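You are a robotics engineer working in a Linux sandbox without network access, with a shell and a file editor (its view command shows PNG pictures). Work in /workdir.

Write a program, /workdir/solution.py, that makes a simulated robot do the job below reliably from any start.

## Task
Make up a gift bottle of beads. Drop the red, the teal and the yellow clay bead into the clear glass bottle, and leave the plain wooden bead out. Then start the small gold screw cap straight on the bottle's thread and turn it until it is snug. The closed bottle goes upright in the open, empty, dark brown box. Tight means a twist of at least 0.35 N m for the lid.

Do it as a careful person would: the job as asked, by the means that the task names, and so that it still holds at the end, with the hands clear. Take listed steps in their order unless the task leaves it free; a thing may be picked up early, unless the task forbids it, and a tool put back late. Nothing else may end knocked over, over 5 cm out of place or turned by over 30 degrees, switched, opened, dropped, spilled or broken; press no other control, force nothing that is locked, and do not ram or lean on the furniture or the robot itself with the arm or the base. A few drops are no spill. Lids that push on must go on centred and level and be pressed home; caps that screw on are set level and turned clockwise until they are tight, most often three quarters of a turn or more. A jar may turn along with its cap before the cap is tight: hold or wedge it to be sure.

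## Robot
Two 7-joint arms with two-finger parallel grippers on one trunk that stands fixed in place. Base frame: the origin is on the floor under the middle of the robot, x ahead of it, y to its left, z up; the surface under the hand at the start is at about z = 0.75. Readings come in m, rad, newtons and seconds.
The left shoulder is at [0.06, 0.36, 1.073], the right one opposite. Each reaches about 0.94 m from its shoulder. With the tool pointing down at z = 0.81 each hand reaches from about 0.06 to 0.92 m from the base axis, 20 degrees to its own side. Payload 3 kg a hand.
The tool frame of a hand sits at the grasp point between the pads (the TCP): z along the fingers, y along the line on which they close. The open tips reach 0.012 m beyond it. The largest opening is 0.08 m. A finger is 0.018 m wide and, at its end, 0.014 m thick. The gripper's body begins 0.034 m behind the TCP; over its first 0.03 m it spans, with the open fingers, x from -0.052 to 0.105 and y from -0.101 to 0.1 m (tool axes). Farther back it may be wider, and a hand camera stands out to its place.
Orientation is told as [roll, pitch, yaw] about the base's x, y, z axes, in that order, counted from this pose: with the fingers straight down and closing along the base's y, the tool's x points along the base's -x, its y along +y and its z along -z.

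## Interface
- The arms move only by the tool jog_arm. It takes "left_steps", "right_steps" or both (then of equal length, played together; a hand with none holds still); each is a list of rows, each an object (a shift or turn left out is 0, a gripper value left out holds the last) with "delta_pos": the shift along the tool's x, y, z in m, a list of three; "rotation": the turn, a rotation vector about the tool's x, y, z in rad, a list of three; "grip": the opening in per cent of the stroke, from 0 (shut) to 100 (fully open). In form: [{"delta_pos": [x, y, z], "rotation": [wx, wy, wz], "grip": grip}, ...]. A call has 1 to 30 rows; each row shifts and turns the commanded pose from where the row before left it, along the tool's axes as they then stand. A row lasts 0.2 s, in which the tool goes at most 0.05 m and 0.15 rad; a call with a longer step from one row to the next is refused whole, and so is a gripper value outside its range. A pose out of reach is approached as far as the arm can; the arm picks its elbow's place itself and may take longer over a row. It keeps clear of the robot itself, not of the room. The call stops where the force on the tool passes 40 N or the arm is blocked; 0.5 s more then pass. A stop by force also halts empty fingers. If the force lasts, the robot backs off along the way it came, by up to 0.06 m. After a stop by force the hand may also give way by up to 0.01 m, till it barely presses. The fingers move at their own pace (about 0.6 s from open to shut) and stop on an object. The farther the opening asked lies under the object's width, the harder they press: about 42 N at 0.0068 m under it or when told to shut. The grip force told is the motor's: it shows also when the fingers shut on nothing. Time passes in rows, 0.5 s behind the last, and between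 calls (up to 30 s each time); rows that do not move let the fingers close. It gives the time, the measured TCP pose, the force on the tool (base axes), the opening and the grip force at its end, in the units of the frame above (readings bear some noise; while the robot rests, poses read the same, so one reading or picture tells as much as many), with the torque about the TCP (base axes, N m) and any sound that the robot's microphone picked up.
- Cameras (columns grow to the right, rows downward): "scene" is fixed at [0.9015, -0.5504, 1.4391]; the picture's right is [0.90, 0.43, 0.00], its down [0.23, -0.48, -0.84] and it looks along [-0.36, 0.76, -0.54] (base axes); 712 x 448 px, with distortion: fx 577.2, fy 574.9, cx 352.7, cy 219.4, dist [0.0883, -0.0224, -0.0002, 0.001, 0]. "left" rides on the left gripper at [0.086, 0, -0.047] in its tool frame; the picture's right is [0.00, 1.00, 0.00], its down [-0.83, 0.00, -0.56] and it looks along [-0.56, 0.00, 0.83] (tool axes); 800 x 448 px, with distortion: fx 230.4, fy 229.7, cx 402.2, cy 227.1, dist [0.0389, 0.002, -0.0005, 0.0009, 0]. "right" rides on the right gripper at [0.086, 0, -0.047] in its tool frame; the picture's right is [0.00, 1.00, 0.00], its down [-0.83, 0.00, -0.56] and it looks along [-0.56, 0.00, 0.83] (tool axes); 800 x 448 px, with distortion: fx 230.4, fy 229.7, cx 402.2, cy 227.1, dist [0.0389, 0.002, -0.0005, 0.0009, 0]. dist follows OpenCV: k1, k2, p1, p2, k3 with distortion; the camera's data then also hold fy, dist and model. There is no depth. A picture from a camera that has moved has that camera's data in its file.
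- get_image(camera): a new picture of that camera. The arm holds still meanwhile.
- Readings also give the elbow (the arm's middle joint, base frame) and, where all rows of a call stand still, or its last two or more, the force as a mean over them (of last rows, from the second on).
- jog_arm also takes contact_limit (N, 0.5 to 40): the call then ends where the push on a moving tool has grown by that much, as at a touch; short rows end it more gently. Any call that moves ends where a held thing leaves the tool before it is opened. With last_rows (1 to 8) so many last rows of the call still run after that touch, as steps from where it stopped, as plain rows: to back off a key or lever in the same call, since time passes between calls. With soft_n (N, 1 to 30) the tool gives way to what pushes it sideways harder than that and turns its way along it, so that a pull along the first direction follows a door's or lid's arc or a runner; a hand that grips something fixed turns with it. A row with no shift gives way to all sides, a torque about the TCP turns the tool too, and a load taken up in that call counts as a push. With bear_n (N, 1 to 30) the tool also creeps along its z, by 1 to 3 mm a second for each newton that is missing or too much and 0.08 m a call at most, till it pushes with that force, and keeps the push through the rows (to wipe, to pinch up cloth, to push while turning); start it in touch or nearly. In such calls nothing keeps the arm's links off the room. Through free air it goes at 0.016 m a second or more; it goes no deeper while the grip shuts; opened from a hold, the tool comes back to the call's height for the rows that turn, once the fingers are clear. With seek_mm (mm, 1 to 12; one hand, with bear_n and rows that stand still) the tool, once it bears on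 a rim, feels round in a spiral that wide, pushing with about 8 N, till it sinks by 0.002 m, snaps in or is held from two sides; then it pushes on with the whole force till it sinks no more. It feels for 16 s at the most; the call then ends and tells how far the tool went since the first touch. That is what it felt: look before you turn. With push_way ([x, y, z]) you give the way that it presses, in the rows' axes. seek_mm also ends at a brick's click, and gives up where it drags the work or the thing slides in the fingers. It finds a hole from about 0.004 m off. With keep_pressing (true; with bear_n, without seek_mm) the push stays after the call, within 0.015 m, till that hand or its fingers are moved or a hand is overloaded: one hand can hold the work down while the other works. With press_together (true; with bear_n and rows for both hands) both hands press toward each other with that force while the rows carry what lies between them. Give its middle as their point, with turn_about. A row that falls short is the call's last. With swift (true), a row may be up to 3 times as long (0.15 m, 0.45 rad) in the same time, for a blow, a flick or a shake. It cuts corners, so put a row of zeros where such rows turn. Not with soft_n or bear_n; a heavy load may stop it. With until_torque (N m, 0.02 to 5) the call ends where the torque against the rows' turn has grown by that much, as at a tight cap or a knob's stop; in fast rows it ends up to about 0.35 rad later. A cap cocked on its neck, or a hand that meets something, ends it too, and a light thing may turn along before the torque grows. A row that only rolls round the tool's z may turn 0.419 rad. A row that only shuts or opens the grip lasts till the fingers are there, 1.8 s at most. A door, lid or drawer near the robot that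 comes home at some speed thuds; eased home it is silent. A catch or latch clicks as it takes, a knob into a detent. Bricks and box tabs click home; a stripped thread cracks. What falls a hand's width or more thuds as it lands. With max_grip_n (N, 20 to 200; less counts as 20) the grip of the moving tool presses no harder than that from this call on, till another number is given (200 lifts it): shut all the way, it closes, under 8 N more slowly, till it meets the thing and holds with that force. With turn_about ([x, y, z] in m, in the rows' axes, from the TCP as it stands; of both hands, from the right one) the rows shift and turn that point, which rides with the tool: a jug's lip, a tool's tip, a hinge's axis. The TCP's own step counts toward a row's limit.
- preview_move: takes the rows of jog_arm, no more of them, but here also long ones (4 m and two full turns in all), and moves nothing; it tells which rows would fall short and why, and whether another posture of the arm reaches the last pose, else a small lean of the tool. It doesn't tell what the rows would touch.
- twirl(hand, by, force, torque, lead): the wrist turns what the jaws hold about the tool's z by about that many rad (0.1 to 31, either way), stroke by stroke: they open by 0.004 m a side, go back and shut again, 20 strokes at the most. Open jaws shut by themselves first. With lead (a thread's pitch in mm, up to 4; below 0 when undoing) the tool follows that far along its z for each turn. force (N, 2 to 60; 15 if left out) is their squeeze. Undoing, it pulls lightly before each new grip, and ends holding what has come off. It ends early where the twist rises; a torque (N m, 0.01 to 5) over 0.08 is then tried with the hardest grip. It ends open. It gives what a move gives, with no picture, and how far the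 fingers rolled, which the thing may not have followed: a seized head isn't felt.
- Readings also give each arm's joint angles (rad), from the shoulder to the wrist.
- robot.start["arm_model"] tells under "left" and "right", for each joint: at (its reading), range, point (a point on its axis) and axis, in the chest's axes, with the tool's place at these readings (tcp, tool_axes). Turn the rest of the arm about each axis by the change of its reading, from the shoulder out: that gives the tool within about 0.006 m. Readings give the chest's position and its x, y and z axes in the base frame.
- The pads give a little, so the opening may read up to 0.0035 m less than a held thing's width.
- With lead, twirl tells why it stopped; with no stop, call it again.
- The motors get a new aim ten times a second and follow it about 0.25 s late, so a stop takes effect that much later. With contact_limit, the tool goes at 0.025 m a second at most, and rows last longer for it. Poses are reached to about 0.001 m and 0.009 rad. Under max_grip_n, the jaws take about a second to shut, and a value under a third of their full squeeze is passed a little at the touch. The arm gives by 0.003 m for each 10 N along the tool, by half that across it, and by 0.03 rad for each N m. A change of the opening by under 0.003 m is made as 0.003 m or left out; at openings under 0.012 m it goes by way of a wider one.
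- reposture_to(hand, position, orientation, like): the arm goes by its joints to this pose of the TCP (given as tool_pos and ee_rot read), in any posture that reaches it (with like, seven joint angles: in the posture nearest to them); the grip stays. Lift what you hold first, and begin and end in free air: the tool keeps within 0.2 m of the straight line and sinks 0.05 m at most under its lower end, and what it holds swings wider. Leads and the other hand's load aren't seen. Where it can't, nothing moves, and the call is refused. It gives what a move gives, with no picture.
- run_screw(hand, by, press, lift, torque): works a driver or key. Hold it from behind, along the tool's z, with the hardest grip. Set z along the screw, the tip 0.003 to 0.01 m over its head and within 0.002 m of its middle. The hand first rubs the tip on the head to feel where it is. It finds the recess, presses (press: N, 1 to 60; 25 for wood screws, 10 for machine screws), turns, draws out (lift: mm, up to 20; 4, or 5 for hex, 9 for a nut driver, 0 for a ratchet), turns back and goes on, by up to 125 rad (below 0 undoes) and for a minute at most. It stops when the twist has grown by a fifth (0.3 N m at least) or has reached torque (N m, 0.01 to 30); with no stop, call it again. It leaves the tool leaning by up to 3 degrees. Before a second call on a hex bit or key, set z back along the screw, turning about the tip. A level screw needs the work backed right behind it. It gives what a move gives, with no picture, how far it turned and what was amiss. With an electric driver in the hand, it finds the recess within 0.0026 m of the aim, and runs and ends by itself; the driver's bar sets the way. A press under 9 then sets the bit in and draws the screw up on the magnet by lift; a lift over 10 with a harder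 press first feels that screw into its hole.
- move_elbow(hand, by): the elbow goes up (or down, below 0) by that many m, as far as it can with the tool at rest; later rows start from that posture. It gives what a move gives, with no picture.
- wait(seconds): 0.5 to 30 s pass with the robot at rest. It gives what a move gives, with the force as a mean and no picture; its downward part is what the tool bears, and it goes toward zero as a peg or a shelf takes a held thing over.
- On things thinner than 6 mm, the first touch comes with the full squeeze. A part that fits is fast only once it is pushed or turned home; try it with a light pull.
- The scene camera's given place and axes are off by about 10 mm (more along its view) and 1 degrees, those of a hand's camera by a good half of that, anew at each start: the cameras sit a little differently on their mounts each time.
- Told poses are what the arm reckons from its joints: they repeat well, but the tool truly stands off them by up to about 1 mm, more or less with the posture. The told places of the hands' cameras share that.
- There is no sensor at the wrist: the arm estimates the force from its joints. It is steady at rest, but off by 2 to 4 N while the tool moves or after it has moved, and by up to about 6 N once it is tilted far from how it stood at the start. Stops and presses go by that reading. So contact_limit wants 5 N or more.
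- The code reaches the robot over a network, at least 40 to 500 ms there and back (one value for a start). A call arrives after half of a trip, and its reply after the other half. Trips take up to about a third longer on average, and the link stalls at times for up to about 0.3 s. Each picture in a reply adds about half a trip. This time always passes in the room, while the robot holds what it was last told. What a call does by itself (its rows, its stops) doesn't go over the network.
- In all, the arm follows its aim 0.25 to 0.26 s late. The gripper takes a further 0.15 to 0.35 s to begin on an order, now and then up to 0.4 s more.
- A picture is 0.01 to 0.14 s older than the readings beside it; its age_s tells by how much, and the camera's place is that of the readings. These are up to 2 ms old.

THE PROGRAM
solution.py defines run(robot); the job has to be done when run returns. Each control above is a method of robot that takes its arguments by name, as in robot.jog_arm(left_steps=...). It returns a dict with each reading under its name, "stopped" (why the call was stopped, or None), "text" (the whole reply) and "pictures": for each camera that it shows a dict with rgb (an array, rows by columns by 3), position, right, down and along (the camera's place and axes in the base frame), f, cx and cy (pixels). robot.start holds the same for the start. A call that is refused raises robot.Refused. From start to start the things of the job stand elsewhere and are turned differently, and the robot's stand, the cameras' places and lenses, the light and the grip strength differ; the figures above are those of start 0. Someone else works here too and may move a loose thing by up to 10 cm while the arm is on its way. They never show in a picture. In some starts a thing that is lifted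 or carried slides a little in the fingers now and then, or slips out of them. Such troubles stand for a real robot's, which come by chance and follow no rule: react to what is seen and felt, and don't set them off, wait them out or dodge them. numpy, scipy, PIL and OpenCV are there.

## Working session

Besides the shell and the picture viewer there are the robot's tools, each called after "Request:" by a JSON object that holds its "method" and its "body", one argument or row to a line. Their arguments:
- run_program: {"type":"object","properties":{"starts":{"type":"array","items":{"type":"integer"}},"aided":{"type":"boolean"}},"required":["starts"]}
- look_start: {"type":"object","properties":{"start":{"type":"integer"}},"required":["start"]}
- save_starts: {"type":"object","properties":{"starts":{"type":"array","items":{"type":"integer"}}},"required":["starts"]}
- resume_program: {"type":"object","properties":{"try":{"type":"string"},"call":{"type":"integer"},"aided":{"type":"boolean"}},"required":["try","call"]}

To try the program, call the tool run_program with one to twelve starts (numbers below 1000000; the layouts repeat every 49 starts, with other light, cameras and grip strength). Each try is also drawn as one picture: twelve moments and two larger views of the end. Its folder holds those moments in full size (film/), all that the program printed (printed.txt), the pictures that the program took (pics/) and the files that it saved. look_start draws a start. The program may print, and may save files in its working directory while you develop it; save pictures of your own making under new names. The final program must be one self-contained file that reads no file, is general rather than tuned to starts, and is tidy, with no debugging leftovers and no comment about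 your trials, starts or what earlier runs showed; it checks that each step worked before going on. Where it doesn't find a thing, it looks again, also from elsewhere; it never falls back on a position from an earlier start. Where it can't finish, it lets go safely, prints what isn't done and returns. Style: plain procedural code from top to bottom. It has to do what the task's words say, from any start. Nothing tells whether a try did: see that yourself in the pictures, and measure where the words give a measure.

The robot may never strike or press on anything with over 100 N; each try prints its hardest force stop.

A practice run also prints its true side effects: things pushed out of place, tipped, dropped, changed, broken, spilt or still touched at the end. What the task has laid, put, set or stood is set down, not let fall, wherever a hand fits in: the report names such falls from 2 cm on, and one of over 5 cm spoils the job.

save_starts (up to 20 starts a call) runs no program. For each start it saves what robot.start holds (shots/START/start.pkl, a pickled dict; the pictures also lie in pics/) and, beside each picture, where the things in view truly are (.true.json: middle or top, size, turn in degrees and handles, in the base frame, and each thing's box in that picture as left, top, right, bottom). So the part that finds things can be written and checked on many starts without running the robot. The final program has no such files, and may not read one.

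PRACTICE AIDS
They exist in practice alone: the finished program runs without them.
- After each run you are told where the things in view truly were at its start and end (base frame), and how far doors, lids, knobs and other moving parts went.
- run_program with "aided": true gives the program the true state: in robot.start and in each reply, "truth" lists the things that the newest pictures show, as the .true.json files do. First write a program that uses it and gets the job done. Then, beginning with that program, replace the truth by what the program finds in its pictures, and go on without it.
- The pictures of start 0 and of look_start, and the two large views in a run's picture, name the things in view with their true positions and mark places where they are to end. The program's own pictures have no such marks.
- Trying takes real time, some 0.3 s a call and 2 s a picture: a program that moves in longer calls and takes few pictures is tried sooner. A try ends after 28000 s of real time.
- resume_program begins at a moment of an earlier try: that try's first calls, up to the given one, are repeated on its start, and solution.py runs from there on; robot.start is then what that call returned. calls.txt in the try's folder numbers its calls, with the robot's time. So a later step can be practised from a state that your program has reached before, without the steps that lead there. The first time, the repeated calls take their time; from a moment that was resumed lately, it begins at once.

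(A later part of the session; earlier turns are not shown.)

```bash
cd /workdir; mkdir -p dev; cat > dev/list.py <<'E'
import pickle,json,glob
for s in range(30):
    d=pickle.load(open(f'shots/{s}/start.pkl','rb'))
    th={}
    for c in ['left','right','scene']:
        for t in json.load(open(f'shots/{s}/pics/000_{c}.true.json'))['things']:
            th[(t['name'],tuple(t.get('centre',t.get('top'))))]=t
    print(s,d['left_tool_pos'],d['right_tool_pos'],d['left_ee_rot'],d['chest position'],d['pictures']['scene']['position'],d['pictures']['scene']['along'])
    for k,t in sorted(th.items()): print('    ',k,t['size'],t['yaw'])
E
python3 dev/list.py
```

```text
0 [0.5157, 0.2738, 1.1889] [0.5557, -0.2381, 1.0998] [0.0, 0.0, 0.0] [-0.0001, 0.0, 1.0731] [ 0.9015 -0.5504  1.4391] [-0.3649  0.7607 -0.5368]
     ('badge back', (0.82, -0.16, 0.753)) [0.043, 0.042, 0.007] -90.0
     ('clay bead', (0.616, -0.017, 0.758)) [0.021, 0.02, 0.016] -131.0
     ('clay bead', (0.659, -0.024, 0.758)) [0.021, 0.02, 0.016] -32.0
     ('clay bead', (0.732, 0.126, 0.758)) [0.021, 0.02, 0.016] -141.0
     ('gift bottle', (0.837, 0.016, 0.814)) [0.066, 0.066, 0.128] 98.0
     ('kraft gift box inside', (0.619, 0.176, 0.752)) [0.094, 0.07] 91.0
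     ('wood bead', (0.59, -0.33, 0.758)) [0.018, 0.017, 0.016] 0.0
1 [0.5392, 0.2696, 1.1564] [0.6315, -0.2008, 1.1905] [0.0, 0.0, 0.0] [-0.0, -0.0001, 1.073] [0.9199 0.0233 1.8663] [-0.3691 -0.0368 -0.9287]
     ('clay bead', (0.553, 0.1, 0.758)) [0.021, 0.02, 0.016] 76.0
     ('clay bead', (0.764, -0.168, 0.758)) [0.021, 0.02, 0.016] 128.0
     ('clay bead', (0.766, -0.403, 0.758)) [0.021, 0.02, 0.016] -2.0
     ('gift bottle', (0.68, 0.023, 0.814)) [0.066, 0.066, 0.128] -16.0
     ('kraft gift box', (0.633, 0.401, 0.765)) [0.1, 0.075, 0.03] 98.0
     ('kraft gift box inside', (0.633, 0.401, 0.752)) [0.094, 0.07] 98.0
     ('lid', (0.67, 0.1, 0.758)) [0.04, 0.04, 0.016] 0.0
     ('wood bead', (0.59, -0.28, 0.758)) [0.018, 0.017, 0.016] 0.0
2 [0.6089, 0.1821, 1.1081] [0.4855, -0.2294, 1.1613] [0.0, 0.0, 0.0] [0.0001, 0.0, 1.073] [0.2468 0.6241 1.4704] [ 0.4086 -0.6641 -0.626 ]
     ('clay bead', (0.612, -0.326, 0.758)) [0.021, 0.02, 0.016] -175.0
     ('clay bead', (0.615, 0.094, 0.758)) [0.021, 0.02, 0.016] 103.0
     ('clay bead', (0.778, -0.078, 0.758)) [0.021, 0.02, 0.016] 99.0
     ('gift bottle', (0.667, -0.119, 0.814)) [0.066, 0.066, 0.128] 89.0
     ('kraft gift box', (0.71, 0.248, 0.765)) [0.1, 0.075, 0.03] -62.0
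     ('kraft gift box inside', (0.71, 0.248, 0.752)) [0.094, 0.07] -62.0
     ('lid', (0.72, 0.0, 0.758)) [0.04, 0.04, 0.016] 0.0
     ('wooden plaque', (0.865, 0.115, 0.756)) [0.1, 0.07, 0.012] -90.0
3 [0.5265, 0.129, 1.1897] [0.5075, -0.2464, 1.1897] [0.0, 0.0, 0.0] [-0.0001, -0.0, 1.0731] [ 0.9069 -0.585   1.3698] [-0.4681  0.7082 -0.5285]
     ('clay bead', (0.565, -0.164, 0.758)) [0.021, 0.02, 0.016] 167.0
     ('clay bead', (0.604, -0.156, 0.758)) [0.021, 0.02, 0.016] -33.0
     ('clay bead', (0.68, -0.149, 0.758)) [0.021, 0.02, 0.016] 39.0
     ('gift bottle', (0.624, -0.056, 0.814)) [0.066, 0.066, 0.128] -56.0
     ('kraft gift box inside', (0.617, 0.254, 0.752)) [0.094, 0.07] 121.0
     ('wood bead', (0.59, -0.33, 0.758)) [0.018, 0.017, 0.016] 0.0
4 [0.5115, 0.1684, 1.1441] [0.5686, -0.2446, 1.1936] [0.003, 0.002, 0.0] [0.0, 0.0001, 1.0732] [ 0.4122 -0.6891  1.5071] [ 0.2461  0.7286 -0.6392]
     ('clay bead', (0.617, 0.144, 0.758)) [0.021, 0.02, 0.016] 79.0
     ('clay bead', (0.725, -0.288, 0.758)) [0.021, 0.02, 0.016] 80.0
     ('clay bead', (0.822, -0.328, 0.758)) [0.021, 0.02, 0.016] 127.0
     ('gift bottle', (0.77, -0.153, 0.814)) [0.066, 0.066, 0.128] -154.0
     ('kraft gift box inside', (0.649, 0.369, 0.752)) [0.094, 0.07] 155.0
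     ('wood bead', (0.64, -0.33, 0.758)) [0.018, 0.017, 0.016] 0.0
5 [0.5468, 0.1726, 1.1661] [0.634, -0.2878, 1.1287] [0.0, 0.0, 0.0] [-0.0, -0.0001, 1.073] [ 0.4292 -0.7595  1.4047] [ 0.2084  0.7979 -0.5656]
     ('badge back', (0.82, -0.16, 0.753)) [0.043, 0.042, 0.007] -90.0
     ('clay bead', (0.758, -0.192, 0.758)) [0.021, 0.02, 0.016] 157.0
     ('clay bead', (0.776, -0.331, 0.758)) [0.021, 0.02, 0.016] 26.0
     ('clay bead', (0.79, 0.079, 0.758)) [0.021, 0.02, 0.016] 58.0
     ('gift bottle', (0.598, -0.095, 0.814)) [0.066, 0.066, 0.128] 85.0
     ('gift tag', (0.83, -0.395, 0.751)) [0.05, 0.09, 0.001] -90.0
     ('kraft gift box', (0.584, 0.334, 0.765)) [0.1, 0.075, 0.03] -113.0
     ('kraft gift box inside', (0.584, 0.334, 0.752)) [0.094, 0.07] -113.0
     ('lid', (0.67, 0.05, 0.758)) [0.04, 0.04, 0.016] 0.0
     ('plain card', (0.85, -0.27, 0.75)) [0.076, 0.127, 0.001] -90.0
     ('wood bead', (0.59, -0.33, 0.758)) [0.018, 0.017, 0.016] 0.0
6 [0.6203, 0.1582, 1.132] [0.5674, -0.3816, 1.1805] [-0.002, 0.002, 0.004] [0.0001, 0.0001, 1.073] [ 0.772  -0.7943  1.4464] [-0.2541  0.7662 -0.5902]
     ('clay bead', (0.581, -0.335, 0.758)) [0.021, 0.02, 0.016] -74.0
     ('clay bead', (0.598, -0.103, 0.758)) [0.021, 0.02, 0.016] -10.0
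     ('clay bead', (0.768, -0.217, 0.758)) [0.021, 0.02, 0.016] -122.0
     ('gift bottle', (0.724, -0.303, 0.814)) [0.066, 0.066, 0.128] -79.0
     ('kraft gift box', (0.777, 0.347, 0.765)) [0.1, 0.075, 0.03] 78.0
     ('kraft gift box inside', (0.777, 0.347, 0.752)) [0.094, 0.07] 78.0
     ('lid', (0.72, 0.0, 0.758)) [0.04, 0.04, 0.016] 0.0
     ('wood bead', (0.64, -0.38, 0.758)) [0.018, 0.017, 0.016] 0.0
7 [0.5896, 0.1693, 1.1241] [0.5838, -0.3175, 1.1309] [0.0, 0.0, 0.0] [0.0, 0.0, 1.0731] [ 0.329  -0.7577  1.4151] [ 0.272   0.7736 -0.5724]
     ('clay bead', (0.548, 0.049, 0.758)) [0.021, 0.02, 0.016] 50.0
     ('clay bead', (0.689, -0.252, 0.758)) [0.021, 0.02, 0.016] 34.0
     ('clay bead', (0.703, -0.372, 0.758)) [0.021, 0.02, 0.016] -94.0
     ('gift bottle', (0.695, -0.152, 0.814)) [0.066, 0.066, 0.128] -13.0
     ('kraft gift box', (0.552, 0.354, 0.765)) [0.1, 0.075, 0.03] 107.0
     ('kraft gift box inside', (0.552, 0.354, 0.752)) [0.094, 0.07] 107.0
     ('lid', (0.67, 0.05, 0.758)) [0.04, 0.04, 0.016] 0.0
     ('wood bead', (0.59, -0.33, 0.758)) [0.018, 0.017, 0.016] 0.0
     ('wooden plaque', (0.815, 0.165, 0.756)) [0.1, 0.07, 0.012] -90.0
8 [0.5035, 0.1478, 1.1721] [0.5325, -0.2671, 1.1336] [0.0, 0.0, 0.0] [0.0002, 0.0, 1.0731] [ 0.8391 -0.8528  1.8072] [-0.2284  0.6517 -0.7232]
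     ('clay bead', (0.57, -0.217, 0.758)) [0.021, 0.02, 0.016] -83.0
     ('clay bead', (0.633, 0.149, 0.758)) [0.021, 0.02, 0.016] 132.0
     ('clay bead', (0.708, -0.295, 0.758)) [0.021, 0.02, 0.016] -95.0
     ('gift bottle', (0.574, -0.143, 0.814)) [0.066, 0.066, 0.128] -133.0
     ('kraft gift box inside', (0.8, 0.063, 0.752)) [0.094, 0.07] -84.0
     ('lid', (0.67, 0.1, 0.758)) [0.04, 0.04, 0.016] 0.0
     ('wood bead', (0.59, -0.28, 0.758)) [0.018, 0.017, 0.016] 0.0
9 [0.5409, 0.2679, 1.1331] [0.4993, -0.1663, 1.1403] [0.0, 0.0, 0.0] [0.0001, -0.0001, 1.0732] [ 0.991  -0.8366  1.8309] [-0.3443  0.5797 -0.7385]
     ('clay bead', (0.541, -0.032, 0.758)) [0.021, 0.02, 0.016] 75.0
     ('clay bead', (0.718, -0.405, 0.758)) [0.021, 0.02, 0.016] 120.0
     ('clay bead', (0.749, -0.045, 0.758)) [0.021, 0.02, 0.016] -98.0
     ('gift bottle', (0.744, 0.022, 0.814)) [0.066, 0.066, 0.128] 77.0
     ('kraft gift box', (0.585, 0.28, 0.765)) [0.1, 0.075, 0.03] -87.0
     ('kraft gift box inside', (0.585, 0.28, 0.752)) [0.094, 0.07] -87.0
     ('lid', (0.67, 0.05, 0.758)) [0.04, 0.04, 0.016] 0.0
     ('wood bead', (0.59, -0.33, 0.758)) [0.018, 0.017, 0.016] 0.0
10 [0.6516, 0.2239, 1.0981] [0.4942, -0.1683, 1.1015] [0.0, 0.0, 0.0] [-0.0001, -0.0, 1.0731] [ 0.9537 -0.3816  1.7448] [-0.4264  0.365  -0.8276]
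     ('clay bead', (0.561, -0.373, 0.758)) [0.021, 0.02, 0.016] 24.0
     ('clay bead', (0.636, -0.136, 0.758)) [0.021, 0.02, 0.016] -31.0
     ('clay bead', (0.806, -0.162, 0.758)) [0.021, 0.02, 0.016] 0.0
     ('gift bottle', (0.555, 0.047, 0.814)) [0.066, 0.066, 0.128] -47.0
     ('kraft gift box', (0.681, 0.447, 0.765)) [0.1, 0.075, 0.03] 30.0
     ('kraft gift box inside', (0.681, 0.447, 0.752)) [0.094, 0.07] 30.0
     ('lid', (0.67, 0.1, 0.758)) [0.04, 0.04, 0.016] 0.0
     ('separated paint bottle', (0.895, 0.25, 0.8)) [0.034, 0.034, 0.1] -90.0
     ('separated paint bottle', (0.94, 0.3, 0.8)) [0.034, 0.034, 0.1] -90.0
     ('wood bead', (0.59, -0.28, 0.758)) [0.018, 0.017, 0.016] 0.0
     ('wooden plaque', (0.815, 0.215, 0.756)) [0.1, 0.07, 0.012] -90.0
11 [0.5957, 0.3048, 1.1606] [0.5372, -0.2704, 1.1874] [0.0, 0.0, 0.0] [-0.0001, -0.0, 1.073] [0.2321 0.7764 1.4422] [ 0.4161 -0.7503 -0.5137]
     ('clay bead', (0.537, -0.15, 0.758)) [0.021, 0.02, 0.016] 72.0
     ('clay bead', (0.564, 0.231, 0.758)) [0.021, 0.02, 0.016] 27.0
     ('clay bead', (0.609, -0.388, 0.758)) [0.021, 0.02, 0.016] -119.0
     ('gift bottle', (0.593, -0.064, 0.814)) [0.066, 0.066, 0.128] -13.0
     ('kraft gift box', (0.784, 0.344, 0.765)) [0.1, 0.075, 0.03] -44.0
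     ('kraft gift box inside', (0.784, 0.344, 0.752)) [0.094, 0.07] -44.0
     ('wood bead', (0.59, -0.28, 0.758)) [0.018, 0.017, 0.016] 0.0
12 [0.5483, 0.0896, 1.1901] [0.3907, -0.3366, 1.1499] [0.0, -0.002, 0.0] [0.0001, 0.0002, 1.073] [ 0.6692 -0.7895  1.6448] [-0.1426  0.6102 -0.7793]
     ('clay bead', (0.691, -0.527, 0.758)) [0.021, 0.02, 0.016] 138.0
     ('clay bead', (0.713, -0.406, 0.758)) [0.021, 0.02, 0.016] 40.0
     ('clay bead', (0.722, -0.104, 0.758)) [0.021, 0.02, 0.016] -142.0
     ('gift bottle', (0.603, -0.137, 0.814)) [0.066, 0.066, 0.128] -105.0
     ('kraft gift box inside', (0.677, 0.274, 0.752)) [0.094, 0.07] 128.0
     ('wood bead', (0.59, -0.38, 0.758)) [0.018, 0.017, 0.016] 0.0
13 [0.5889, 0.2781, 1.1952] [0.5739, -0.278, 1.102] [0.0, 0.0, 0.0] [-0.0001, 0.0001, 1.073] [ 0.1826 -0.6098  1.4399] [ 0.3863  0.7196 -0.5771]
     ('badge back', (0.82, -0.21, 0.753)) [0.043, 0.042, 0.007] -90.0
     ('clay bead', (0.553, 0.089, 0.758)) [0.021, 0.02, 0.016] 112.0
     ('clay bead', (0.584, -0.196, 0.758)) [0.021, 0.02, 0.016] -95.0
     ('clay bead', (0.658, -0.22, 0.758)) [0.021, 0.02, 0.016] -170.0
     ('gift bottle', (0.547, -0.059, 0.814)) [0.066, 0.066, 0.128] 138.0
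     ('kraft gift box', (0.584, 0.307, 0.765)) [0.1, 0.075, 0.03] 84.0
     ('kraft gift box inside', (0.584, 0.307, 0.752)) [0.094, 0.07] 84.0
     ('lid', (0.67, 0.0, 0.758)) [0.04, 0.04, 0.016] 0.0
     ('plain card', (0.85, -0.32, 0.75)) [0.076, 0.127, 0.001] -90.0
     ('wood bead', (0.59, -0.38, 0.758)) [0.018, 0.017, 0.016] 0.0
14 [0.6388, 0.2588, 1.1448] [0.5634, -0.1973, 1.119] [0.0, 0.0, 0.0] [-0.0, -0.0001, 1.0729] [0.2736 0.7305 1.4435] [ 0.3609 -0.7449 -0.5611]
     ('clay bead', (0.588, -0.457, 0.758)) [0.021, 0.02, 0.016] -53.0
     ('clay bead', (0.626, 0.135, 0.758)) [0.021, 0.02, 0.016] 99.0
     ('clay bead', (0.705, -0.055, 0.758)) [0.021, 0.02, 0.016] 33.0
     ('gift bottle', (0.592, 0.011, 0.814)) [0.066, 0.066, 0.128] -84.0
     ('kraft gift box', (0.723, 0.307, 0.765)) [0.1, 0.075, 0.03] 155.0
     ('kraft gift box inside', (0.723, 0.307, 0.752)) [0.094, 0.07] 155.0
     ('lid', (0.72, 0.0, 0.758)) [0.04, 0.04, 0.016] 0.0
     ('wood bead', (0.64, -0.38, 0.758)) [0.018, 0.017, 0.016] 0.0
15 [0.5829, 0.1504, 1.1805] [0.5112, -0.2283, 1.128] [0.0, 0.0, 0.0] [0.0002, -0.0001, 1.0731] [ 1.0036 -0.5062  1.4172] [-0.5603  0.5431 -0.6254]
     ('clay bead', (0.617, 0.051, 0.758)) [0.021, 0.02, 0.016] 157.0
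     ('clay bead', (0.651, 0.001, 0.758)) [0.021, 0.02, 0.016] -174.0
     ('clay bead', (0.768, -0.211, 0.758)) [0.021, 0.02, 0.016] 68.0
     ('gift bottle', (0.594, -0.205, 0.814)) [0.066, 0.066, 0.128] 65.0
     ('kraft gift box', (0.606, 0.172, 0.765)) [0.1, 0.075, 0.03] -14.0
     ('kraft gift box inside', (0.606, 0.172, 0.752)) [0.094, 0.07] -14.0
     ('lid', (0.67, 0.05, 0.758)) [0.04, 0.04, 0.016] 0.0
     ('wood bead', (0.59, -0.33, 0.758)) [0.018, 0.017, 0.016] 0.0
16 [0.6155, 0.1738, 1.1836] [0.524, -0.2494, 1.1158] [0.0, 0.0, 0.0] [-0.0, -0.0, 1.073] [ 0.97   -0.3684  1.6036] [-0.4478  0.4146 -0.7922]
     ('clay bead', (0.622, 0.032, 0.758)) [0.021, 0.02, 0.016] -98.0
     ('clay bead', (0.623, -0.245, 0.758)) [0.021, 0.02, 0.016] -61.0
     ('clay bead', (0.688, -0.307, 0.758)) [0.021, 0.02, 0.016] 1.0
     ('gift bottle', (0.698, -0.131, 0.814)) [0.066, 0.066, 0.128] 66.0
     ('kraft gift box', (0.576, 0.266, 0.765)) [0.1, 0.075, 0.03] -122.0
     ('kraft gift box inside', (0.576, 0.266, 0.752)) [0.094, 0.07] -122.0
     ('lid', (0.67, 0.05, 0.758)) [0.04, 0.04, 0.016] 0.0
     ('wood bead', (0.59, -0.33, 0.758)) [0.018, 0.017, 0.016] 0.0
17 [0.6486, 0.2425, 1.1742] [0.4368, -0.3044, 1.1752] [0.0, -0.002, 0.0] [-0.0002, -0.0001, 1.0732] [ 1.0017 -0.1796  1.642 ] [-0.5174  0.17   -0.8387]
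     ('clay bead', (0.528, -0.307, 0.758)) [0.021, 0.02, 0.016] -142.0
     ('clay bead', (0.583, -0.155, 0.758)) [0.021, 0.02, 0.016] -101.0
     ('clay bead', (0.767, -0.222, 0.758)) [0.021, 0.02, 0.016] 111.0
     ('gift bottle', (0.714, -0.111, 0.814)) [0.066, 0.066, 0.128] -164.0
     ('kraft gift box', (0.557, 0.225, 0.765)) [0.1, 0.075, 0.03] 121.0
     ('kraft gift box inside', (0.557, 0.225, 0.752)) [0.094, 0.07] 121.0
     ('lid', (0.67, 0.1, 0.758)) [0.04, 0.04, 0.016] 0.0
     ('wood bead', (0.59, -0.28, 0.758)) [0.018, 0.017, 0.016] 0.0
18 [0.6226, 0.1215, 1.1259] [0.4774, -0.2908, 1.1899] [0.0, 0.0, 0.0] [0.0002, -0.0001, 1.0729] [ 1.0606 -0.5408  1.5546] [-0.5067  0.4941 -0.7065]
     ('clay bead', (0.592, 0.189, 0.758)) [0.021, 0.02, 0.016] -97.0
     ('clay bead', (0.623, -0.378, 0.758)) [0.021, 0.02, 0.016] 68.0
     ('clay bead', (0.734, -0.312, 0.758)) [0.021, 0.02, 0.016] 122.0
     ('gift bottle', (0.757, -0.227, 0.814)) [0.066, 0.066, 0.128] -127.0
     ('kraft gift box inside', (0.688, 0.398, 0.752)) [0.094, 0.07] 51.0
     ('lid', (0.72, 0.05, 0.758)) [0.04, 0.04, 0.016] 0.0
     ('wooden plaque', (0.865, 0.165, 0.756)) [0.1, 0.07, 0.012] -90.0
19 [0.4079, 0.0479, 1.11] [0.4928, -0.3374, 1.1279] [0.0, 0.0, 0.002] [0.0001, -0.0001, 1.073] [ 1.0571 -0.6748  1.4395] [-0.5806  0.5492 -0.6011]
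     ('clay bead', (0.618, -0.474, 0.758)) [0.021, 0.02, 0.016] -81.0
     ('clay bead', (0.641, -0.308, 0.758)) [0.021, 0.02, 0.016] -99.0
     ('clay bead', (0.757, -0.117, 0.758)) [0.021, 0.02, 0.016] 114.0
     ('gift bottle', (0.656, -0.158, 0.814)) [0.066, 0.066, 0.128] -4.0
     ('kraft gift box', (0.643, 0.159, 0.765)) [0.1, 0.075, 0.03] 171.0
     ('kraft gift box inside', (0.643, 0.159, 0.752)) [0.094, 0.07] 171.0
     ('lid', (0.67, 0.05, 0.758)) [0.04, 0.04, 0.016] 0.0
     ('wood bead', (0.59, -0.33, 0.758)) [0.018, 0.017, 0.016] 0.0
20 [0.656, 0.1569, 1.1814] [0.5582, -0.2717, 1.1663] [0.0, 0.0, 0.0] [0.0001, -0.0001, 1.0732] [ 0.9172 -0.4222  1.5918] [-0.4113  0.4652 -0.7838]
     ('clay bead', (0.544, -0.236, 0.758)) [0.021, 0.02, 0.016] 54.0
     ('clay bead', (0.756, -0.144, 0.758)) [0.021, 0.02, 0.016] -137.0
     ('clay bead', (0.8, 0.016, 0.758)) [0.021, 0.02, 0.016] 105.0
     ('gift bottle', (0.601, -0.085, 0.814)) [0.066, 0.066, 0.128] 124.0
     ('kraft gift box', (0.691, 0.187, 0.765)) [0.1, 0.075, 0.03] -91.0
     ('kraft gift box inside', (0.691, 0.187, 0.752)) [0.094, 0.07] -91.0
     ('lid', (0.67, 0.0, 0.758)) [0.04, 0.04, 0.016] 0.0
     ('wood bead', (0.59, -0.38, 0.758)) [0.018, 0.017, 0.016] 0.0
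21 [0.5571, 0.2231, 1.1833] [0.5447, -0.2458, 1.1066] [0.0, -0.002, -0.002] [0.0001, 0.0001, 1.073] [ 0.9984 -0.5184  1.4249] [-0.5106  0.6291 -0.5861]
     ('clay bead', (0.584, -0.219, 0.758)) [0.021, 0.02, 0.016] -161.0
     ('clay bead', (0.61, 0.233, 0.758)) [0.021, 0.02, 0.016] 12.0
     ('clay bead', (0.677, -0.203, 0.758)) [0.021, 0.02, 0.016] 115.0
     ('gift bottle', (0.745, -0.05, 0.814)) [0.066, 0.066, 0.128] -175.0
     ('kraft gift box inside', (0.65, 0.425, 0.752)) [0.094, 0.07] 151.0
     ('wood bead', (0.64, -0.28, 0.758)) [0.018, 0.017, 0.016] 0.0
22 [0.5427, 0.1869, 1.1891] [0.5648, -0.331, 1.1873] [0.0, 0.0, 0.0] [-0.0001, -0.0001, 1.0731] [ 1.0631 -0.2056  1.7271] [-0.4679  0.2669 -0.8425]
     ('clay bead', (0.614, -0.298, 0.758)) [0.021, 0.02, 0.016] -155.0
     ('clay bead', (0.706, -0.11, 0.758)) [0.021, 0.02, 0.016] -178.0
     ('clay bead', (0.782, -0.063, 0.758)) [0.021, 0.02, 0.016] 36.0
     ('gift bottle', (0.785, -0.2, 0.814)) [0.066, 0.066, 0.128] 141.0
     ('kraft gift box inside', (0.729, 0.38, 0.752)) [0.094, 0.07] -111.0
     ('wood bead', (0.64, -0.38, 0.758)) [0.018, 0.017, 0.016] 0.0
23 [0.6826, 0.1441, 1.1025] [0.5759, -0.3139, 1.1432] [0.0, 0.0, 0.0] [-0.0, -0.0, 1.0729] [ 0.9985 -0.3293  1.6326] [-0.4385  0.3524 -0.8268]
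     ('badge front', (0.87, -0.03, 0.754)) [0.045, 0.045, 0.008] -90.0
     ('clay bead', (0.671, -0.148, 0.758)) [0.021, 0.02, 0.016] -2.0
     ('clay bead', (0.684, -0.284, 0.758)) [0.021, 0.02, 0.016] 26.0
     ('clay bead', (0.803, -0.198, 0.758)) [0.021, 0.02, 0.016] 105.0
     ('gift bottle', (0.783, -0.26, 0.814)) [0.066, 0.066, 0.128] -6.0
     ('kraft gift box', (0.682, 0.192, 0.765)) [0.1, 0.075, 0.03] 85.0
     ('kraft gift box inside', (0.682, 0.192, 0.752)) [0.094, 0.07] 85.0
     ('lid', (0.72, 0.1, 0.758)) [0.04, 0.04, 0.016] 0.0
     ('separated paint bottle', (0.945, 0.25, 0.8)) [0.034, 0.034, 0.1] -90.0
     ('wood bead', (0.64, -0.28, 0.758)) [0.018, 0.017, 0.016] 0.0
     ('wooden plaque', (0.865, 0.215, 0.756)) [0.1, 0.07, 0.012] -90.0
     ('wooden rosette', (0.96, 0.09, 0.754)) [0.036, 0.035, 0.008] -90.0
24 [0.3335, 0.0381, 1.1699] [0.4718, -0.2959, 1.1493] [0.0, -0.002, -0.001] [0.0, 0.0, 1.0732] [ 0.8772 -0.6891  1.56  ] [-0.387   0.5845 -0.7132]
     ('clay bead', (0.617, -0.346, 0.758)) [0.021, 0.02, 0.016] 93.0
     ('clay bead', (0.646, -0.448, 0.758)) [0.021, 0.02, 0.016] -173.0
     ('clay bead', (0.698, -0.062, 0.758)) [0.021, 0.02, 0.016] -27.0
     ('gift bottle', (0.628, -0.122, 0.814)) [0.066, 0.066, 0.128] 179.0
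     ('kraft gift box inside', (0.663, 0.142, 0.752)) [0.094, 0.07] 62.0
     ('wood bead', (0.64, -0.38, 0.758)) [0.018, 0.017, 0.016] 0.0
25 [0.639, 0.1155, 1.0991] [0.5757, -0.3974, 1.1858] [0.0, 0.0, 0.0] [-0.0001, -0.0001, 1.073] [ 1.0639 -0.1577  1.6695] [-0.5338  0.0099 -0.8456]
     ('badge front', (0.82, -0.08, 0.754)) [0.045, 0.045, 0.008] -90.0
     ('clay bead', (0.552, 0.08, 0.758)) [0.021, 0.02, 0.016] 170.0
     ('clay bead', (0.638, -0.404, 0.758)) [0.021, 0.02, 0.016] 62.0
     ('clay bead', (0.736, -0.293, 0.758)) [0.021, 0.02, 0.016] 103.0
     ('gift bottle', (0.669, -0.238, 0.814)) [0.066, 0.066, 0.128] 70.0
     ('kraft gift box', (0.795, 0.009, 0.765)) [0.1, 0.075, 0.03] 23.0
     ('kraft gift box inside', (0.795, 0.009, 0.752)) [0.094, 0.07] 23.0
     ('lid', (0.67, 0.05, 0.758)) [0.04, 0.04, 0.016] 0.0
     ('separated paint bottle', (0.895, 0.2, 0.8)) [0.034, 0.034, 0.1] -90.0
     ('separated paint bottle', (0.94, 0.25, 0.8)) [0.034, 0.034, 0.1] -90.0
     ('wood bead', (0.59, -0.33, 0.758)) [0.018, 0.017, 0.016] 0.0
     ('wooden plaque', (0.815, 0.165, 0.756)) [0.1, 0.07, 0.012] -90.0
     ('wooden rosette', (0.91, 0.04, 0.754)) [0.036, 0.035, 0.008] -90.0
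26 [0.5812, 0.2609, 1.1533] [0.6375, -0.238, 1.1114] [0.0, 0.0, 0.0] [0.0001, -0.0001, 1.0732] [ 0.8718 -0.4665  1.6617] [-0.2739  0.4914 -0.8267]
     ('badge back', (0.87, -0.16, 0.753)) [0.043, 0.042, 0.007] -90.0
     ('clay bead', (0.572, -0.099, 0.758)) [0.021, 0.02, 0.016] 28.0
     ('clay bead', (0.752, 0.114, 0.758)) [0.021, 0.02, 0.016] -19.0
     ('clay bead', (0.782, -0.298, 0.758)) [0.021, 0.02, 0.016] 122.0
     ('gift bottle', (0.785, -0.041, 0.814)) [0.066, 0.066, 0.128] -48.0
     ('kraft gift box', (0.733, 0.347, 0.765)) [0.1, 0.075, 0.03] 118.0
     ('kraft gift box inside', (0.733, 0.347, 0.752)) [0.094, 0.07] 118.0
     ('plain card', (0.9, -0.27, 0.75)) [0.076, 0.127, 0.001] -90.0
     ('wood bead', (0.64, -0.33, 0.758)) [0.018, 0.017, 0.016] 0.0
27 [0.5847, 0.2466, 1.1467] [0.5891, -0.3447, 1.1002] [0.0, 0.0, 0.0] [-0.0001, -0.0, 1.073] [ 1.1205 -0.5705  2.0014] [-0.4667  0.3848 -0.7963]
     ('clay bead', (0.531, -0.43, 0.758)) [0.021, 0.02, 0.016] 43.0
     ('clay bead', (0.565, 0.165, 0.758)) [0.021, 0.02, 0.016] 128.0
     ('clay bead', (0.709, 0.001, 0.758)) [0.021, 0.02, 0.016] -143.0
     ('gift bottle', (0.653, -0.125, 0.814)) [0.066, 0.066, 0.128] 90.0
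     ('gift tag', (0.83, -0.395, 0.751)) [0.05, 0.09, 0.001] -90.0
     ('kraft gift box', (0.653, 0.397, 0.765)) [0.1, 0.075, 0.03] -74.0
     ('kraft gift box inside', (0.653, 0.397, 0.752)) [0.094, 0.07] -74.0
     ('lid', (0.67, 0.05, 0.758)) [0.04, 0.04, 0.016] 0.0
     ('plain card', (0.85, -0.27, 0.75)) [0.076, 0.127, 0.001] -90.0
     ('wood bead', (0.59, -0.33, 0.758)) [0.018, 0.017, 0.016] 0.0
28 [0.4747, 0.1006, 1.1884] [0.451, -0.2535, 1.1202] [0.0, 0.0, 0.0] [0.0, -0.0001, 1.0729] [ 1.0791 -0.738   1.666 ] [-0.4907  0.6009 -0.631 ]
     ('clay bead', (0.563, -0.121, 0.758)) [0.021, 0.02, 0.016] -171.0
     ('clay bead', (0.578, -0.193, 0.758)) [0.021, 0.02, 0.016] 83.0
     ('clay bead', (0.625, -0.244, 0.758)) [0.021, 0.02, 0.016] 97.0
     ('gift bottle', (0.63, -0.088, 0.814)) [0.066, 0.066, 0.128] 94.0
     ('kraft gift box inside', (0.611, 0.126, 0.752)) [0.094, 0.07] -108.0
     ('wood bead', (0.59, -0.38, 0.758)) [0.018, 0.017, 0.016] 0.0
29 [0.5662, 0.1188, 1.1848] [0.4874, -0.3863, 1.165] [0.0, 0.0, 0.0] [-0.0001, 0.0, 1.0731] [ 0.9496 -0.5097  1.7269] [-0.3081  0.4983 -0.8105]
     ('clay bead', (0.527, -0.166, 0.758)) [0.021, 0.02, 0.016] -168.0
     ('clay bead', (0.579, -0.369, 0.758)) [0.021, 0.02, 0.016] 52.0
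     ('clay bead', (0.601, -0.148, 0.758)) [0.021, 0.02, 0.016] 11.0
     ('gift bottle', (0.677, -0.27, 0.814)) [0.066, 0.066, 0.128] -163.0
     ('kraft gift box inside', (0.858, 0.298, 0.752)) [0.094, 0.07] -93.0
     ('lid', (0.67, 0.05, 0.758)) [0.04, 0.04, 0.016] 0.0
     ('wood bead', (0.59, -0.33, 0.758)) [0.018, 0.017, 0.016] 0.0
```

```bash
cd /workdir; cat > dev/mont.py <<'E'
import pickle,sys,numpy as np,cv2
cam=sys.argv[1]; ss=[int(a) for a in sys.argv[2:]]
ims=[]
for s in ss:
    im=pickle.load(open(f'shots/{s}/start.pkl','rb'))['pictures'][cam]['rgb'][:,:,::-1].copy()
    cv2.putText(im,str(s),(5,25),0,0.8,(0,0,255),2); ims.append(im)
while len(ims)%2: ims.append(ims[0]*0)
cv2.imwrite('dev/m.png',np.vstack([np.hstack(ims[i:i+2]) for i in range(0,len(ims),2)]))
E
python3 dev/mont.py scene 0 1 2 3 4 5; cp dev/m.png dev/m1.png;  python3 dev/mont.py right 0 1 2 3 4 5
```

```text
(no output)
```

View /workdir/dev/m1.png

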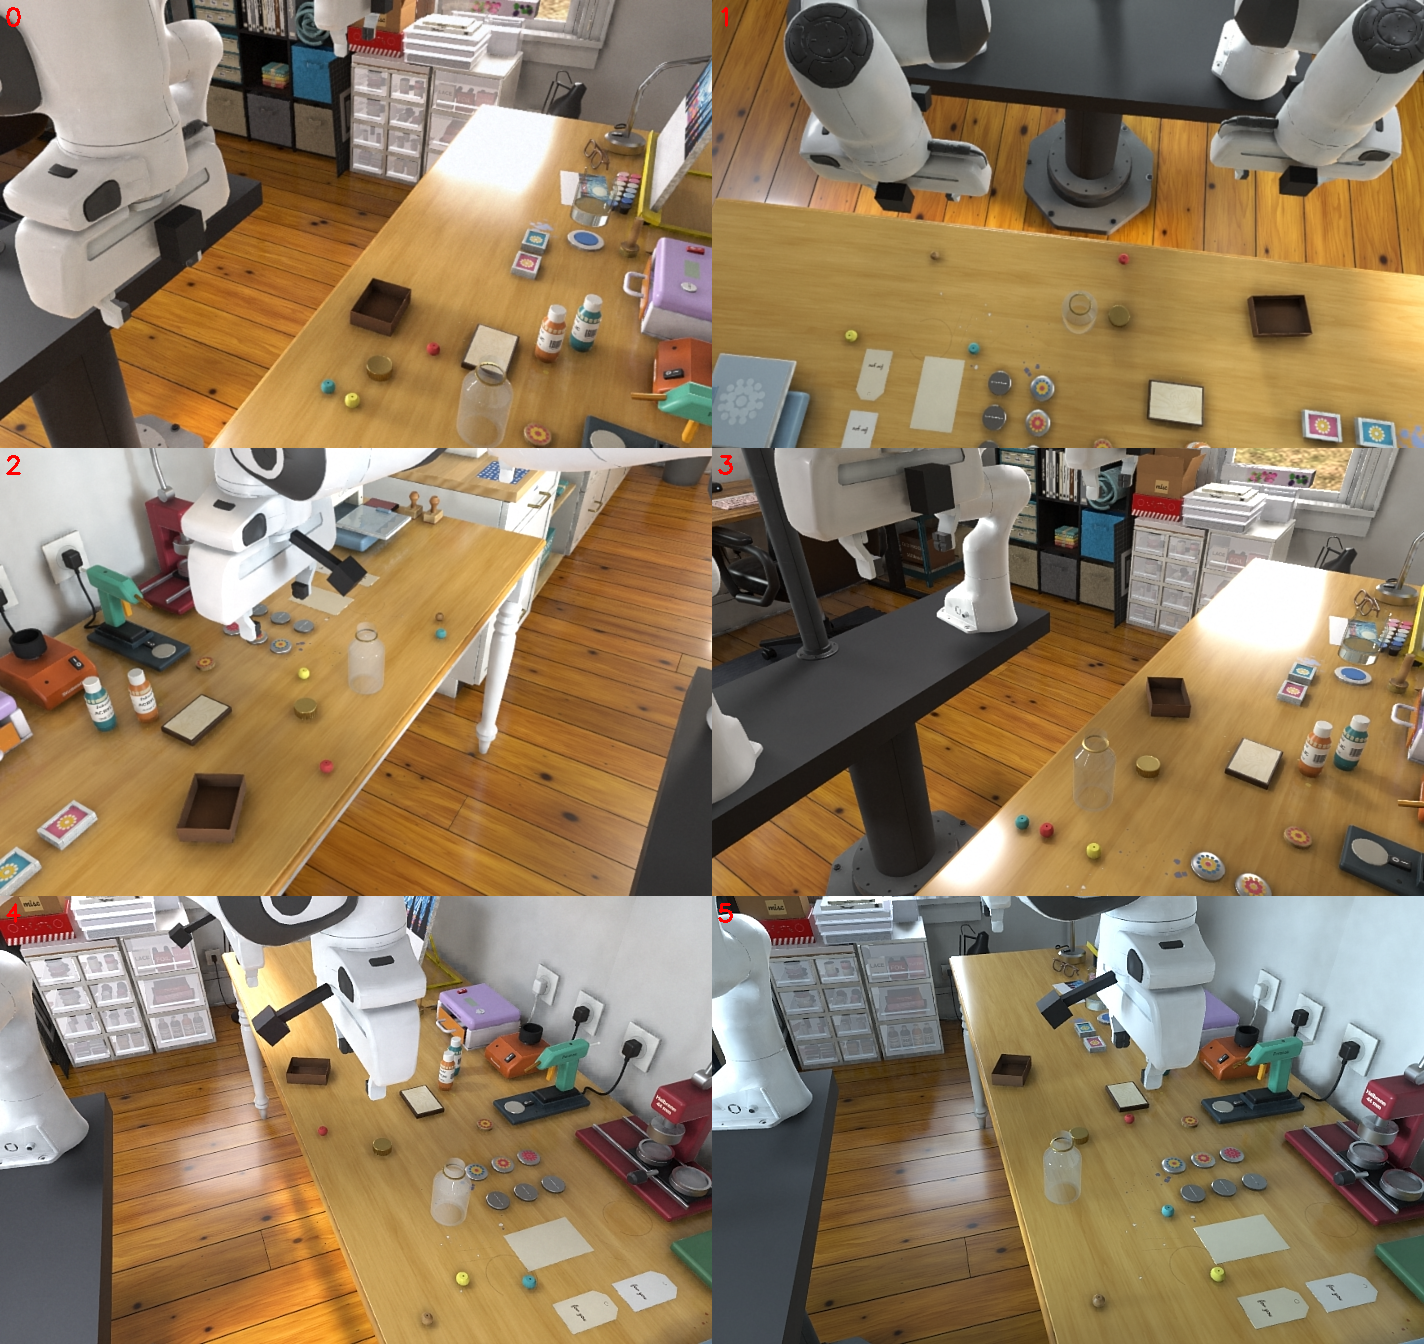

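View /workdir/dev/m.png

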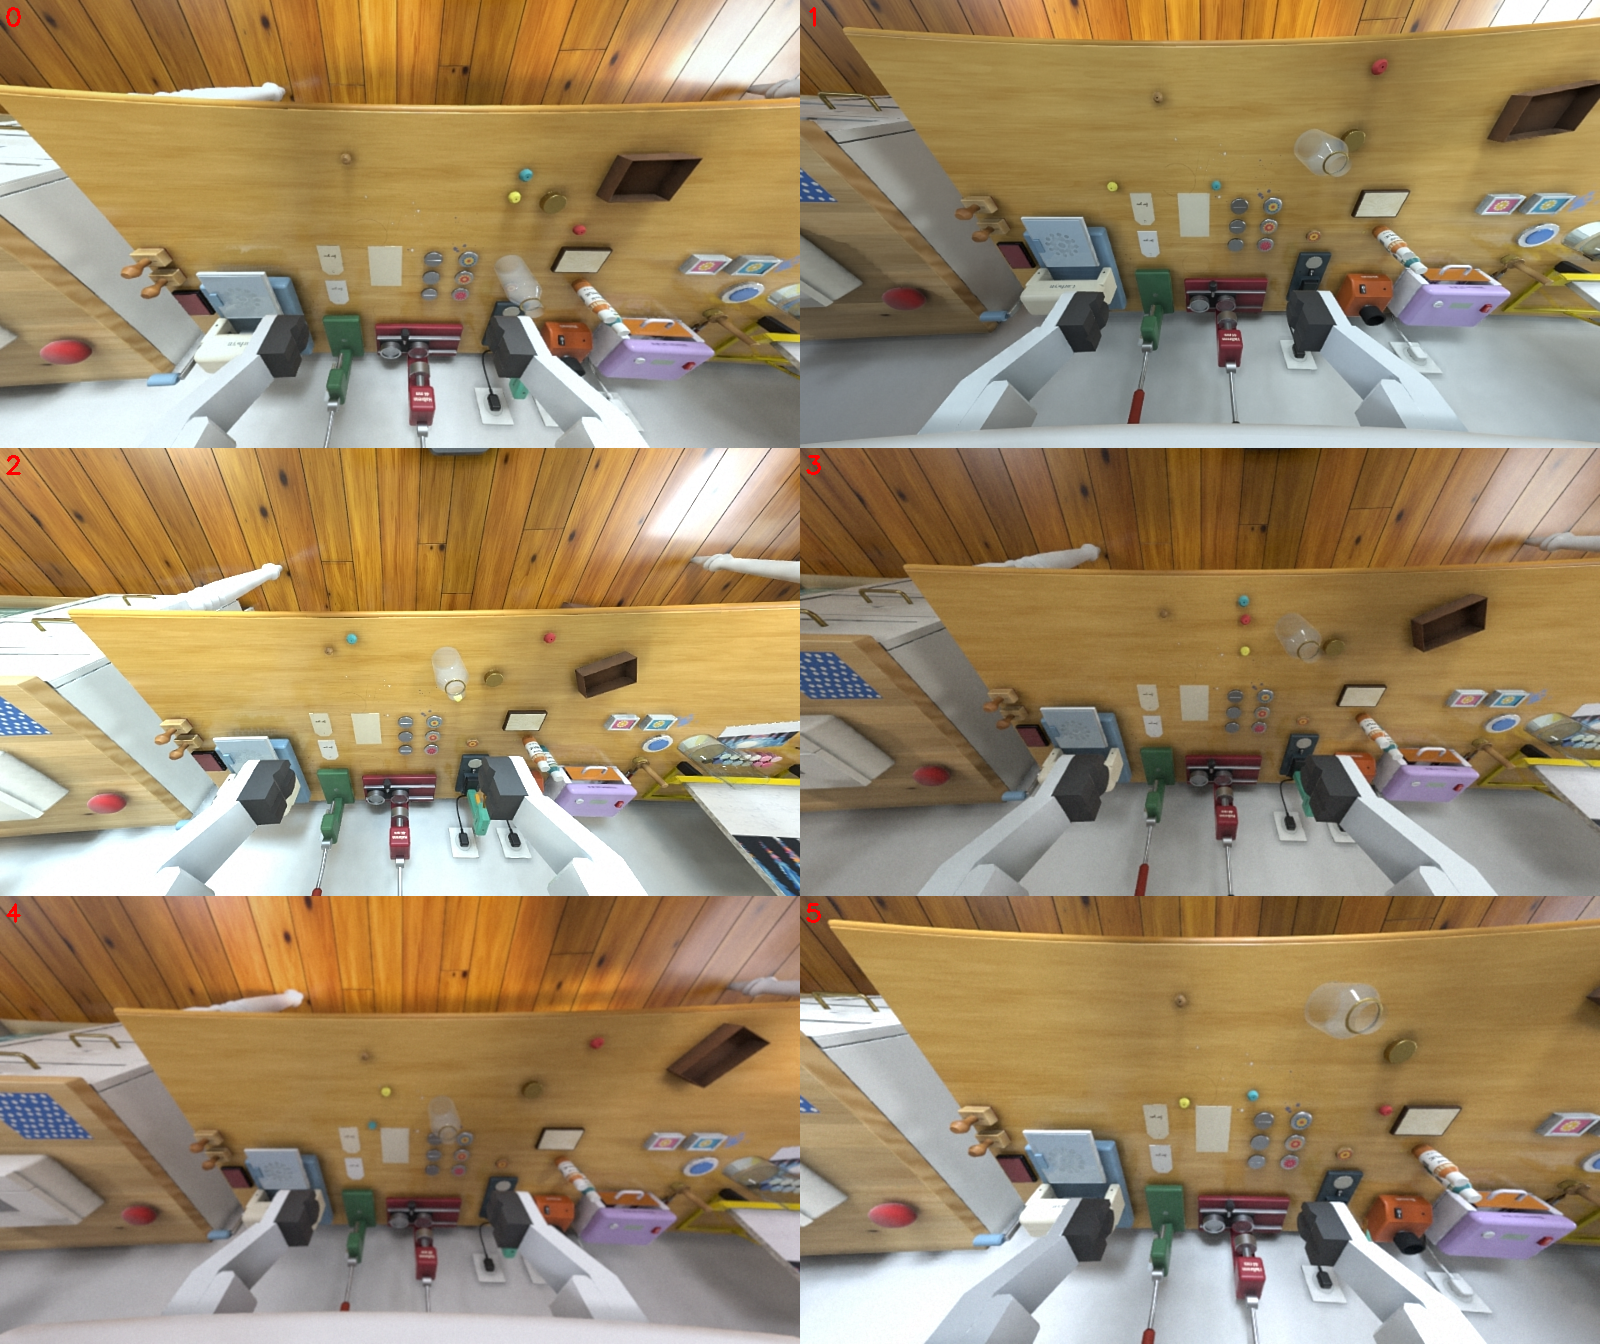

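```bash
cd /workdir; cat > dev/lib0.py <<'E'
import numpy as np, cv2, pickle
from scipy.spatial.transform import Rotation as Rot
R0=np.diag([-1.,1,-1])
S={}
def note(r):
    S['r']=r
    return r
def pose(h):
    r=S['r']
    return np.array(r[h+'_tool_pos']), Rot.from_euler('xyz',r[h+'_ee_rot']).as_matrix()@R0
def ori(yaw=0,pitch=0,roll=0):
    return Rot.from_euler('xyz',[roll,pitch,yaw]).as_matrix()@R0
def rows_to(p0,Ra,p1,Rb,step=0.04,turn=0.14,grip=None):
    rv=Rot.from_matrix(Ra.T@Rb).as_rotvec()
    n=max(1,int(np.ceil(max(np.linalg.norm(p1-p0)/step,np.linalg.norm(rv)/turn))))
    rows=[];R=Ra
    for i in range(n):
        row={'delta_pos':(R.T@(p1-p0)/n).tolist(),'rotation':(rv/n).tolist()}
        if grip is not None: row['grip']=grip
        rows.append(row); R=R@Rot.from_rotvec(rv/n).as_matrix()
    return rows
def move(robot,h,p,R=None,step=0.04,grip=None,turn=0.14,**kw):
    p0,Ra=pose(h)
    if R is None: R=Ra
    p=np.array(p,float)
    rows=rows_to(p0,Ra,p,R,step,turn,grip)
    for i in range(0,len(rows),30):
        r=note(robot.jog_arm(**{h+'_steps':rows[i:i+30]},**kw))
        if r['stopped']: print('STOP',r['stopped']); break
    q,Rq=pose(h)
    print(h,'->',p.round(4),'err',((q-p)*1000).round(1),'rot',Rot.from_matrix(Rq@R.T).as_rotvec().round(3),'F',r[h+'_ft_force'],'T',r[h+'_ft_torque'],'gap',r[h+'_finger_gap'],'q',r[h+'_joint angles'])
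    return r
def grip(robot,h,g,**kw):
    r=note(robot.jog_arm(**{h+'_steps':[{'grip':g}]},**kw))
    print('grip',g,r[h+'_finger_gap'],r[h+'_grasp_force'],r['stopped'],r[h+'_ft_force'])
    return r
N=[0]
def snap(robot,c):
    r=note(robot.get_image(camera=c))
    pickle.dump(r,open(f'snap{N[0]:03d}.pkl','wb')); N[0]+=1
    return r
def show(r):
    print({k:v for k,v in r.items() if k not in('pictures','text','arm_model')}, list(r.get('pictures',{})))
    print(r.get('text'))
E
cat > dev/e1.py <<'E'
def run(robot):
    note(robot.start)
    print([a for a in dir(robot) if not a.startswith('_')])
    r=move(robot,'left',[0.45,0.4,1.15]); show(r)
    r=robot.preview_move(right_steps=[{'delta_pos':[-0.4,0.3,0.2]}]); show(r)
    r=robot.preview_move(right_steps=[{'delta_pos':[-0.1,0.1,0.1]}]); show(r)
    move(robot,'right',[0.6,-0.056,1.05],ori())
    r=snap(robot,'right'); show(r)
    move(robot,'right',[0.624,-0.056,0.95],ori())
    snap(robot,'right')
    move(robot,'right',[0.624,-0.056,0.90],ori())
    snap(robot,'right'); snap(robot,'scene')
    move(robot,'right',[0.624,-0.056,0.88],ori())
    grip(robot,'right',0,max_grip_n=20)
    snap(robot,'right')
    grip(robot,'right',100)
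    move(robot,'right',[0.624,-0.056,0.87],ori())
    grip(robot,'right',0)
    snap(robot,'right')
    grip(robot,'right',100)
    move(robot,'right',[0.624,-0.056,0.95],ori())
    move(robot,'right',[0.6,0.1,0.95],ori())
    snap(robot,'right')
    move(robot,'right',[0.62,0.1,0.85],ori(yaw=-1.2))
    snap(robot,'right')
    move(robot,'right',[0.62,0.1,1.0],ori(yaw=0))
    move(robot,'left',[0.45,0.33,1.0],ori(yaw=0))
    r=snap(robot,'right')
    r=snap(robot,'left')
E
cat dev/lib0.py dev/e1.py > solution.py
```

```text
(no output)
```

Request:
{"method": "run_program", "body": {
  "starts": [3],
  "aided": true
}}

```text
start 3: the program crashed; ended at 4 s after 5 calls; force stops 0; side effects: none; picture: runs/003_start3/film.png
truly, at the start (base frame, m): clay bead middle [0.604, -0.156, 0.758], turned -33.0 degrees; gift bottle middle [0.624, -0.056, 0.814], turned -56.0 degrees; clay bead middle [0.565, -0.164, 0.758], turned 167.0 degrees; clay bead middle [0.68, -0.149, 0.758], turned 39.0 degrees; kraft gift box inside top [0.617, 0.254, 0.752], turned 121.0 degrees; wood bead middle [0.59, -0.33, 0.758], turned 0.0 degrees
truly, at the end (base frame, m): clay bead middle [0.604, -0.156, 0.758], turned -33.0 degrees; gift bottle middle [0.624, -0.056, 0.814], turned -56.0 degrees; clay bead middle [0.565, -0.164, 0.758], turned 167.0 degrees; clay bead middle [0.68, -0.149, 0.758], turned 39.0 degrees; kraft gift box inside top [0.617, 0.254, 0.752], turned 121.0 degrees; lid middle [0.67, 0.05, 0.758], turned 0.0 degrees; badge front middle [0.82, -0.08, 0.754], turned -90.0 degrees; badge back middle [0.82, -0.16, 0.753], turned -90.0 degrees; wood bead middle [0.59, -0.33, 0.758], turned 0.0 degrees; badge front middle [0.88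, -0.08, 0.754], turned -90.0 degrees; badge back middle [0.88, -0.16, 0.753], turned -90.0 degrees; kraft gift box middle [0.617, 0.254, 0.765], turned 121.0 degrees; wooden plaque middle [0.815, 0.165, 0.756], turned -90.0 degrees; wooden rosette middle [0.91, 0.04, 0.754], turned -90.0 degrees; plain card middle [0.85, -0.27, 0.75], turned -90.0 degrees
'tilt': 0, 'foot_top_z': [0.75, 0.878]}, {'name': 'clay bead', 'centre': [0.565, -0.164, 0.758], 'size': [0.021, 0.02, 0.016], 'yaw': 167.0, 'tilt': 0, 'foot_top_z': [0.75, 0.766]}, {'name': 'clay bead', 'centre': [0.68, -0.149, 0.758], 'size': [0.021, 0.02, 0.016], 'yaw': 39.0, 'tilt': 0, 'foot_top_z': [0.75, 0.766]}, {'name': 'kraft gift box inside', 'top': [0.617, 0.254, 0.752], 'size': [0.094, 0.07], 'yaw': 121.0}, {'name': 'lid', 'centre': [0.67, 0.05, 0.758], 'size': [0.04, 0.04, 0.016], 'yaw': 0.0, 'tilt': 0, 'foot_top_z': [0.75, 0.766]}, {'name': 'badge front', 'centre': [0.82, -0.08, 0.754], 'size': [0.045, 0.045, 0.008], 'yaw': -90.0, 'tilt': 0, 'foot_top_z': [0.75, 0.758]}, {'name': 'badge back', 'centre': [0.82, -0.16, 0.753], 'size': [0.043, 0.042, 0.007], 'yaw': -90.0, 'tilt': 0, 'foot_top_z': [0.75, 0.757]}, {'name': 'wood bead', 'centre': [0.59, -0.33, 0.758], 'size': [0.018, 0.017, 0.016], 'yaw': 0.0, 'tilt': 0, 'foot_top_z': [0.75, 0.766]}, {'name': 'badge front', 'centre': [0.88, -0.08, 0.754], 'size': [0.045, 0.045, 0.008], 'yaw': -90.0, 'tilt': 0, 'foot_top_z': [0.75, 0.758]}, {'name': 'badge back', 'centre': [0.88, -0.16, 0.753], 'size': [0.043, 0.042, 0.007], 'yaw': -90.0, 'tilt': 0, 'foot_top_z': [0.75, 0.757]}, {'name': 'kraft gift box', 'centre': [0.617, 0.254, 0.765], 'size': [0.1, 0.075, 0.03], 'yaw': 121.0, 'tilt': 0, 'foot_top_z': [0.75, 0.78]}, {'name': 'wooden plaque', 'centre': [0.815,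 0.165, 0.756], 'size': [0.1, 0.07, 0.012], 'yaw': -90.0, 'tilt': 0, 'foot_top_z': [0.75, 0.762]}, {'name': 'wooden rosette', 'centre': [0.91, 0.04, 0.754], 'size': [0.036, 0.035, 0.008], 'yaw': -90.0, 'tilt': 0, 'foot_top_z': [0.75, 0.758]}, {'name': 'plain card', 'centre': [0.85, -0.27, 0.75], 'size': [0.076, 0.127, 0.001], 'yaw': -90.0, 'tilt': 0, 'foot_top_z': [0.75, 0.751]}]} ['right']
taken
Traceback (most recent call last):
  File "solution.py", line 53, in run
    move(robot,'right',[0.624,-0.056,0.95],ori())
    ~~~~^^^^^^^^^^^^^^^^^^^^^^^^^^^^^^^^^^^^^^^^^
  File "solution.py", line 23, in move
    p0,Ra=pose(h)
          ~~~~^^^
  File "solution.py", line 10, in pose
    return np.array(r[h+'_tool_pos']), Rot.from_euler('xyz',r[h+'_ee_rot']).as_matrix()@R0
                    ~^^^^^^^^^^^^^^^
KeyError: 'right_tool_pos'
```

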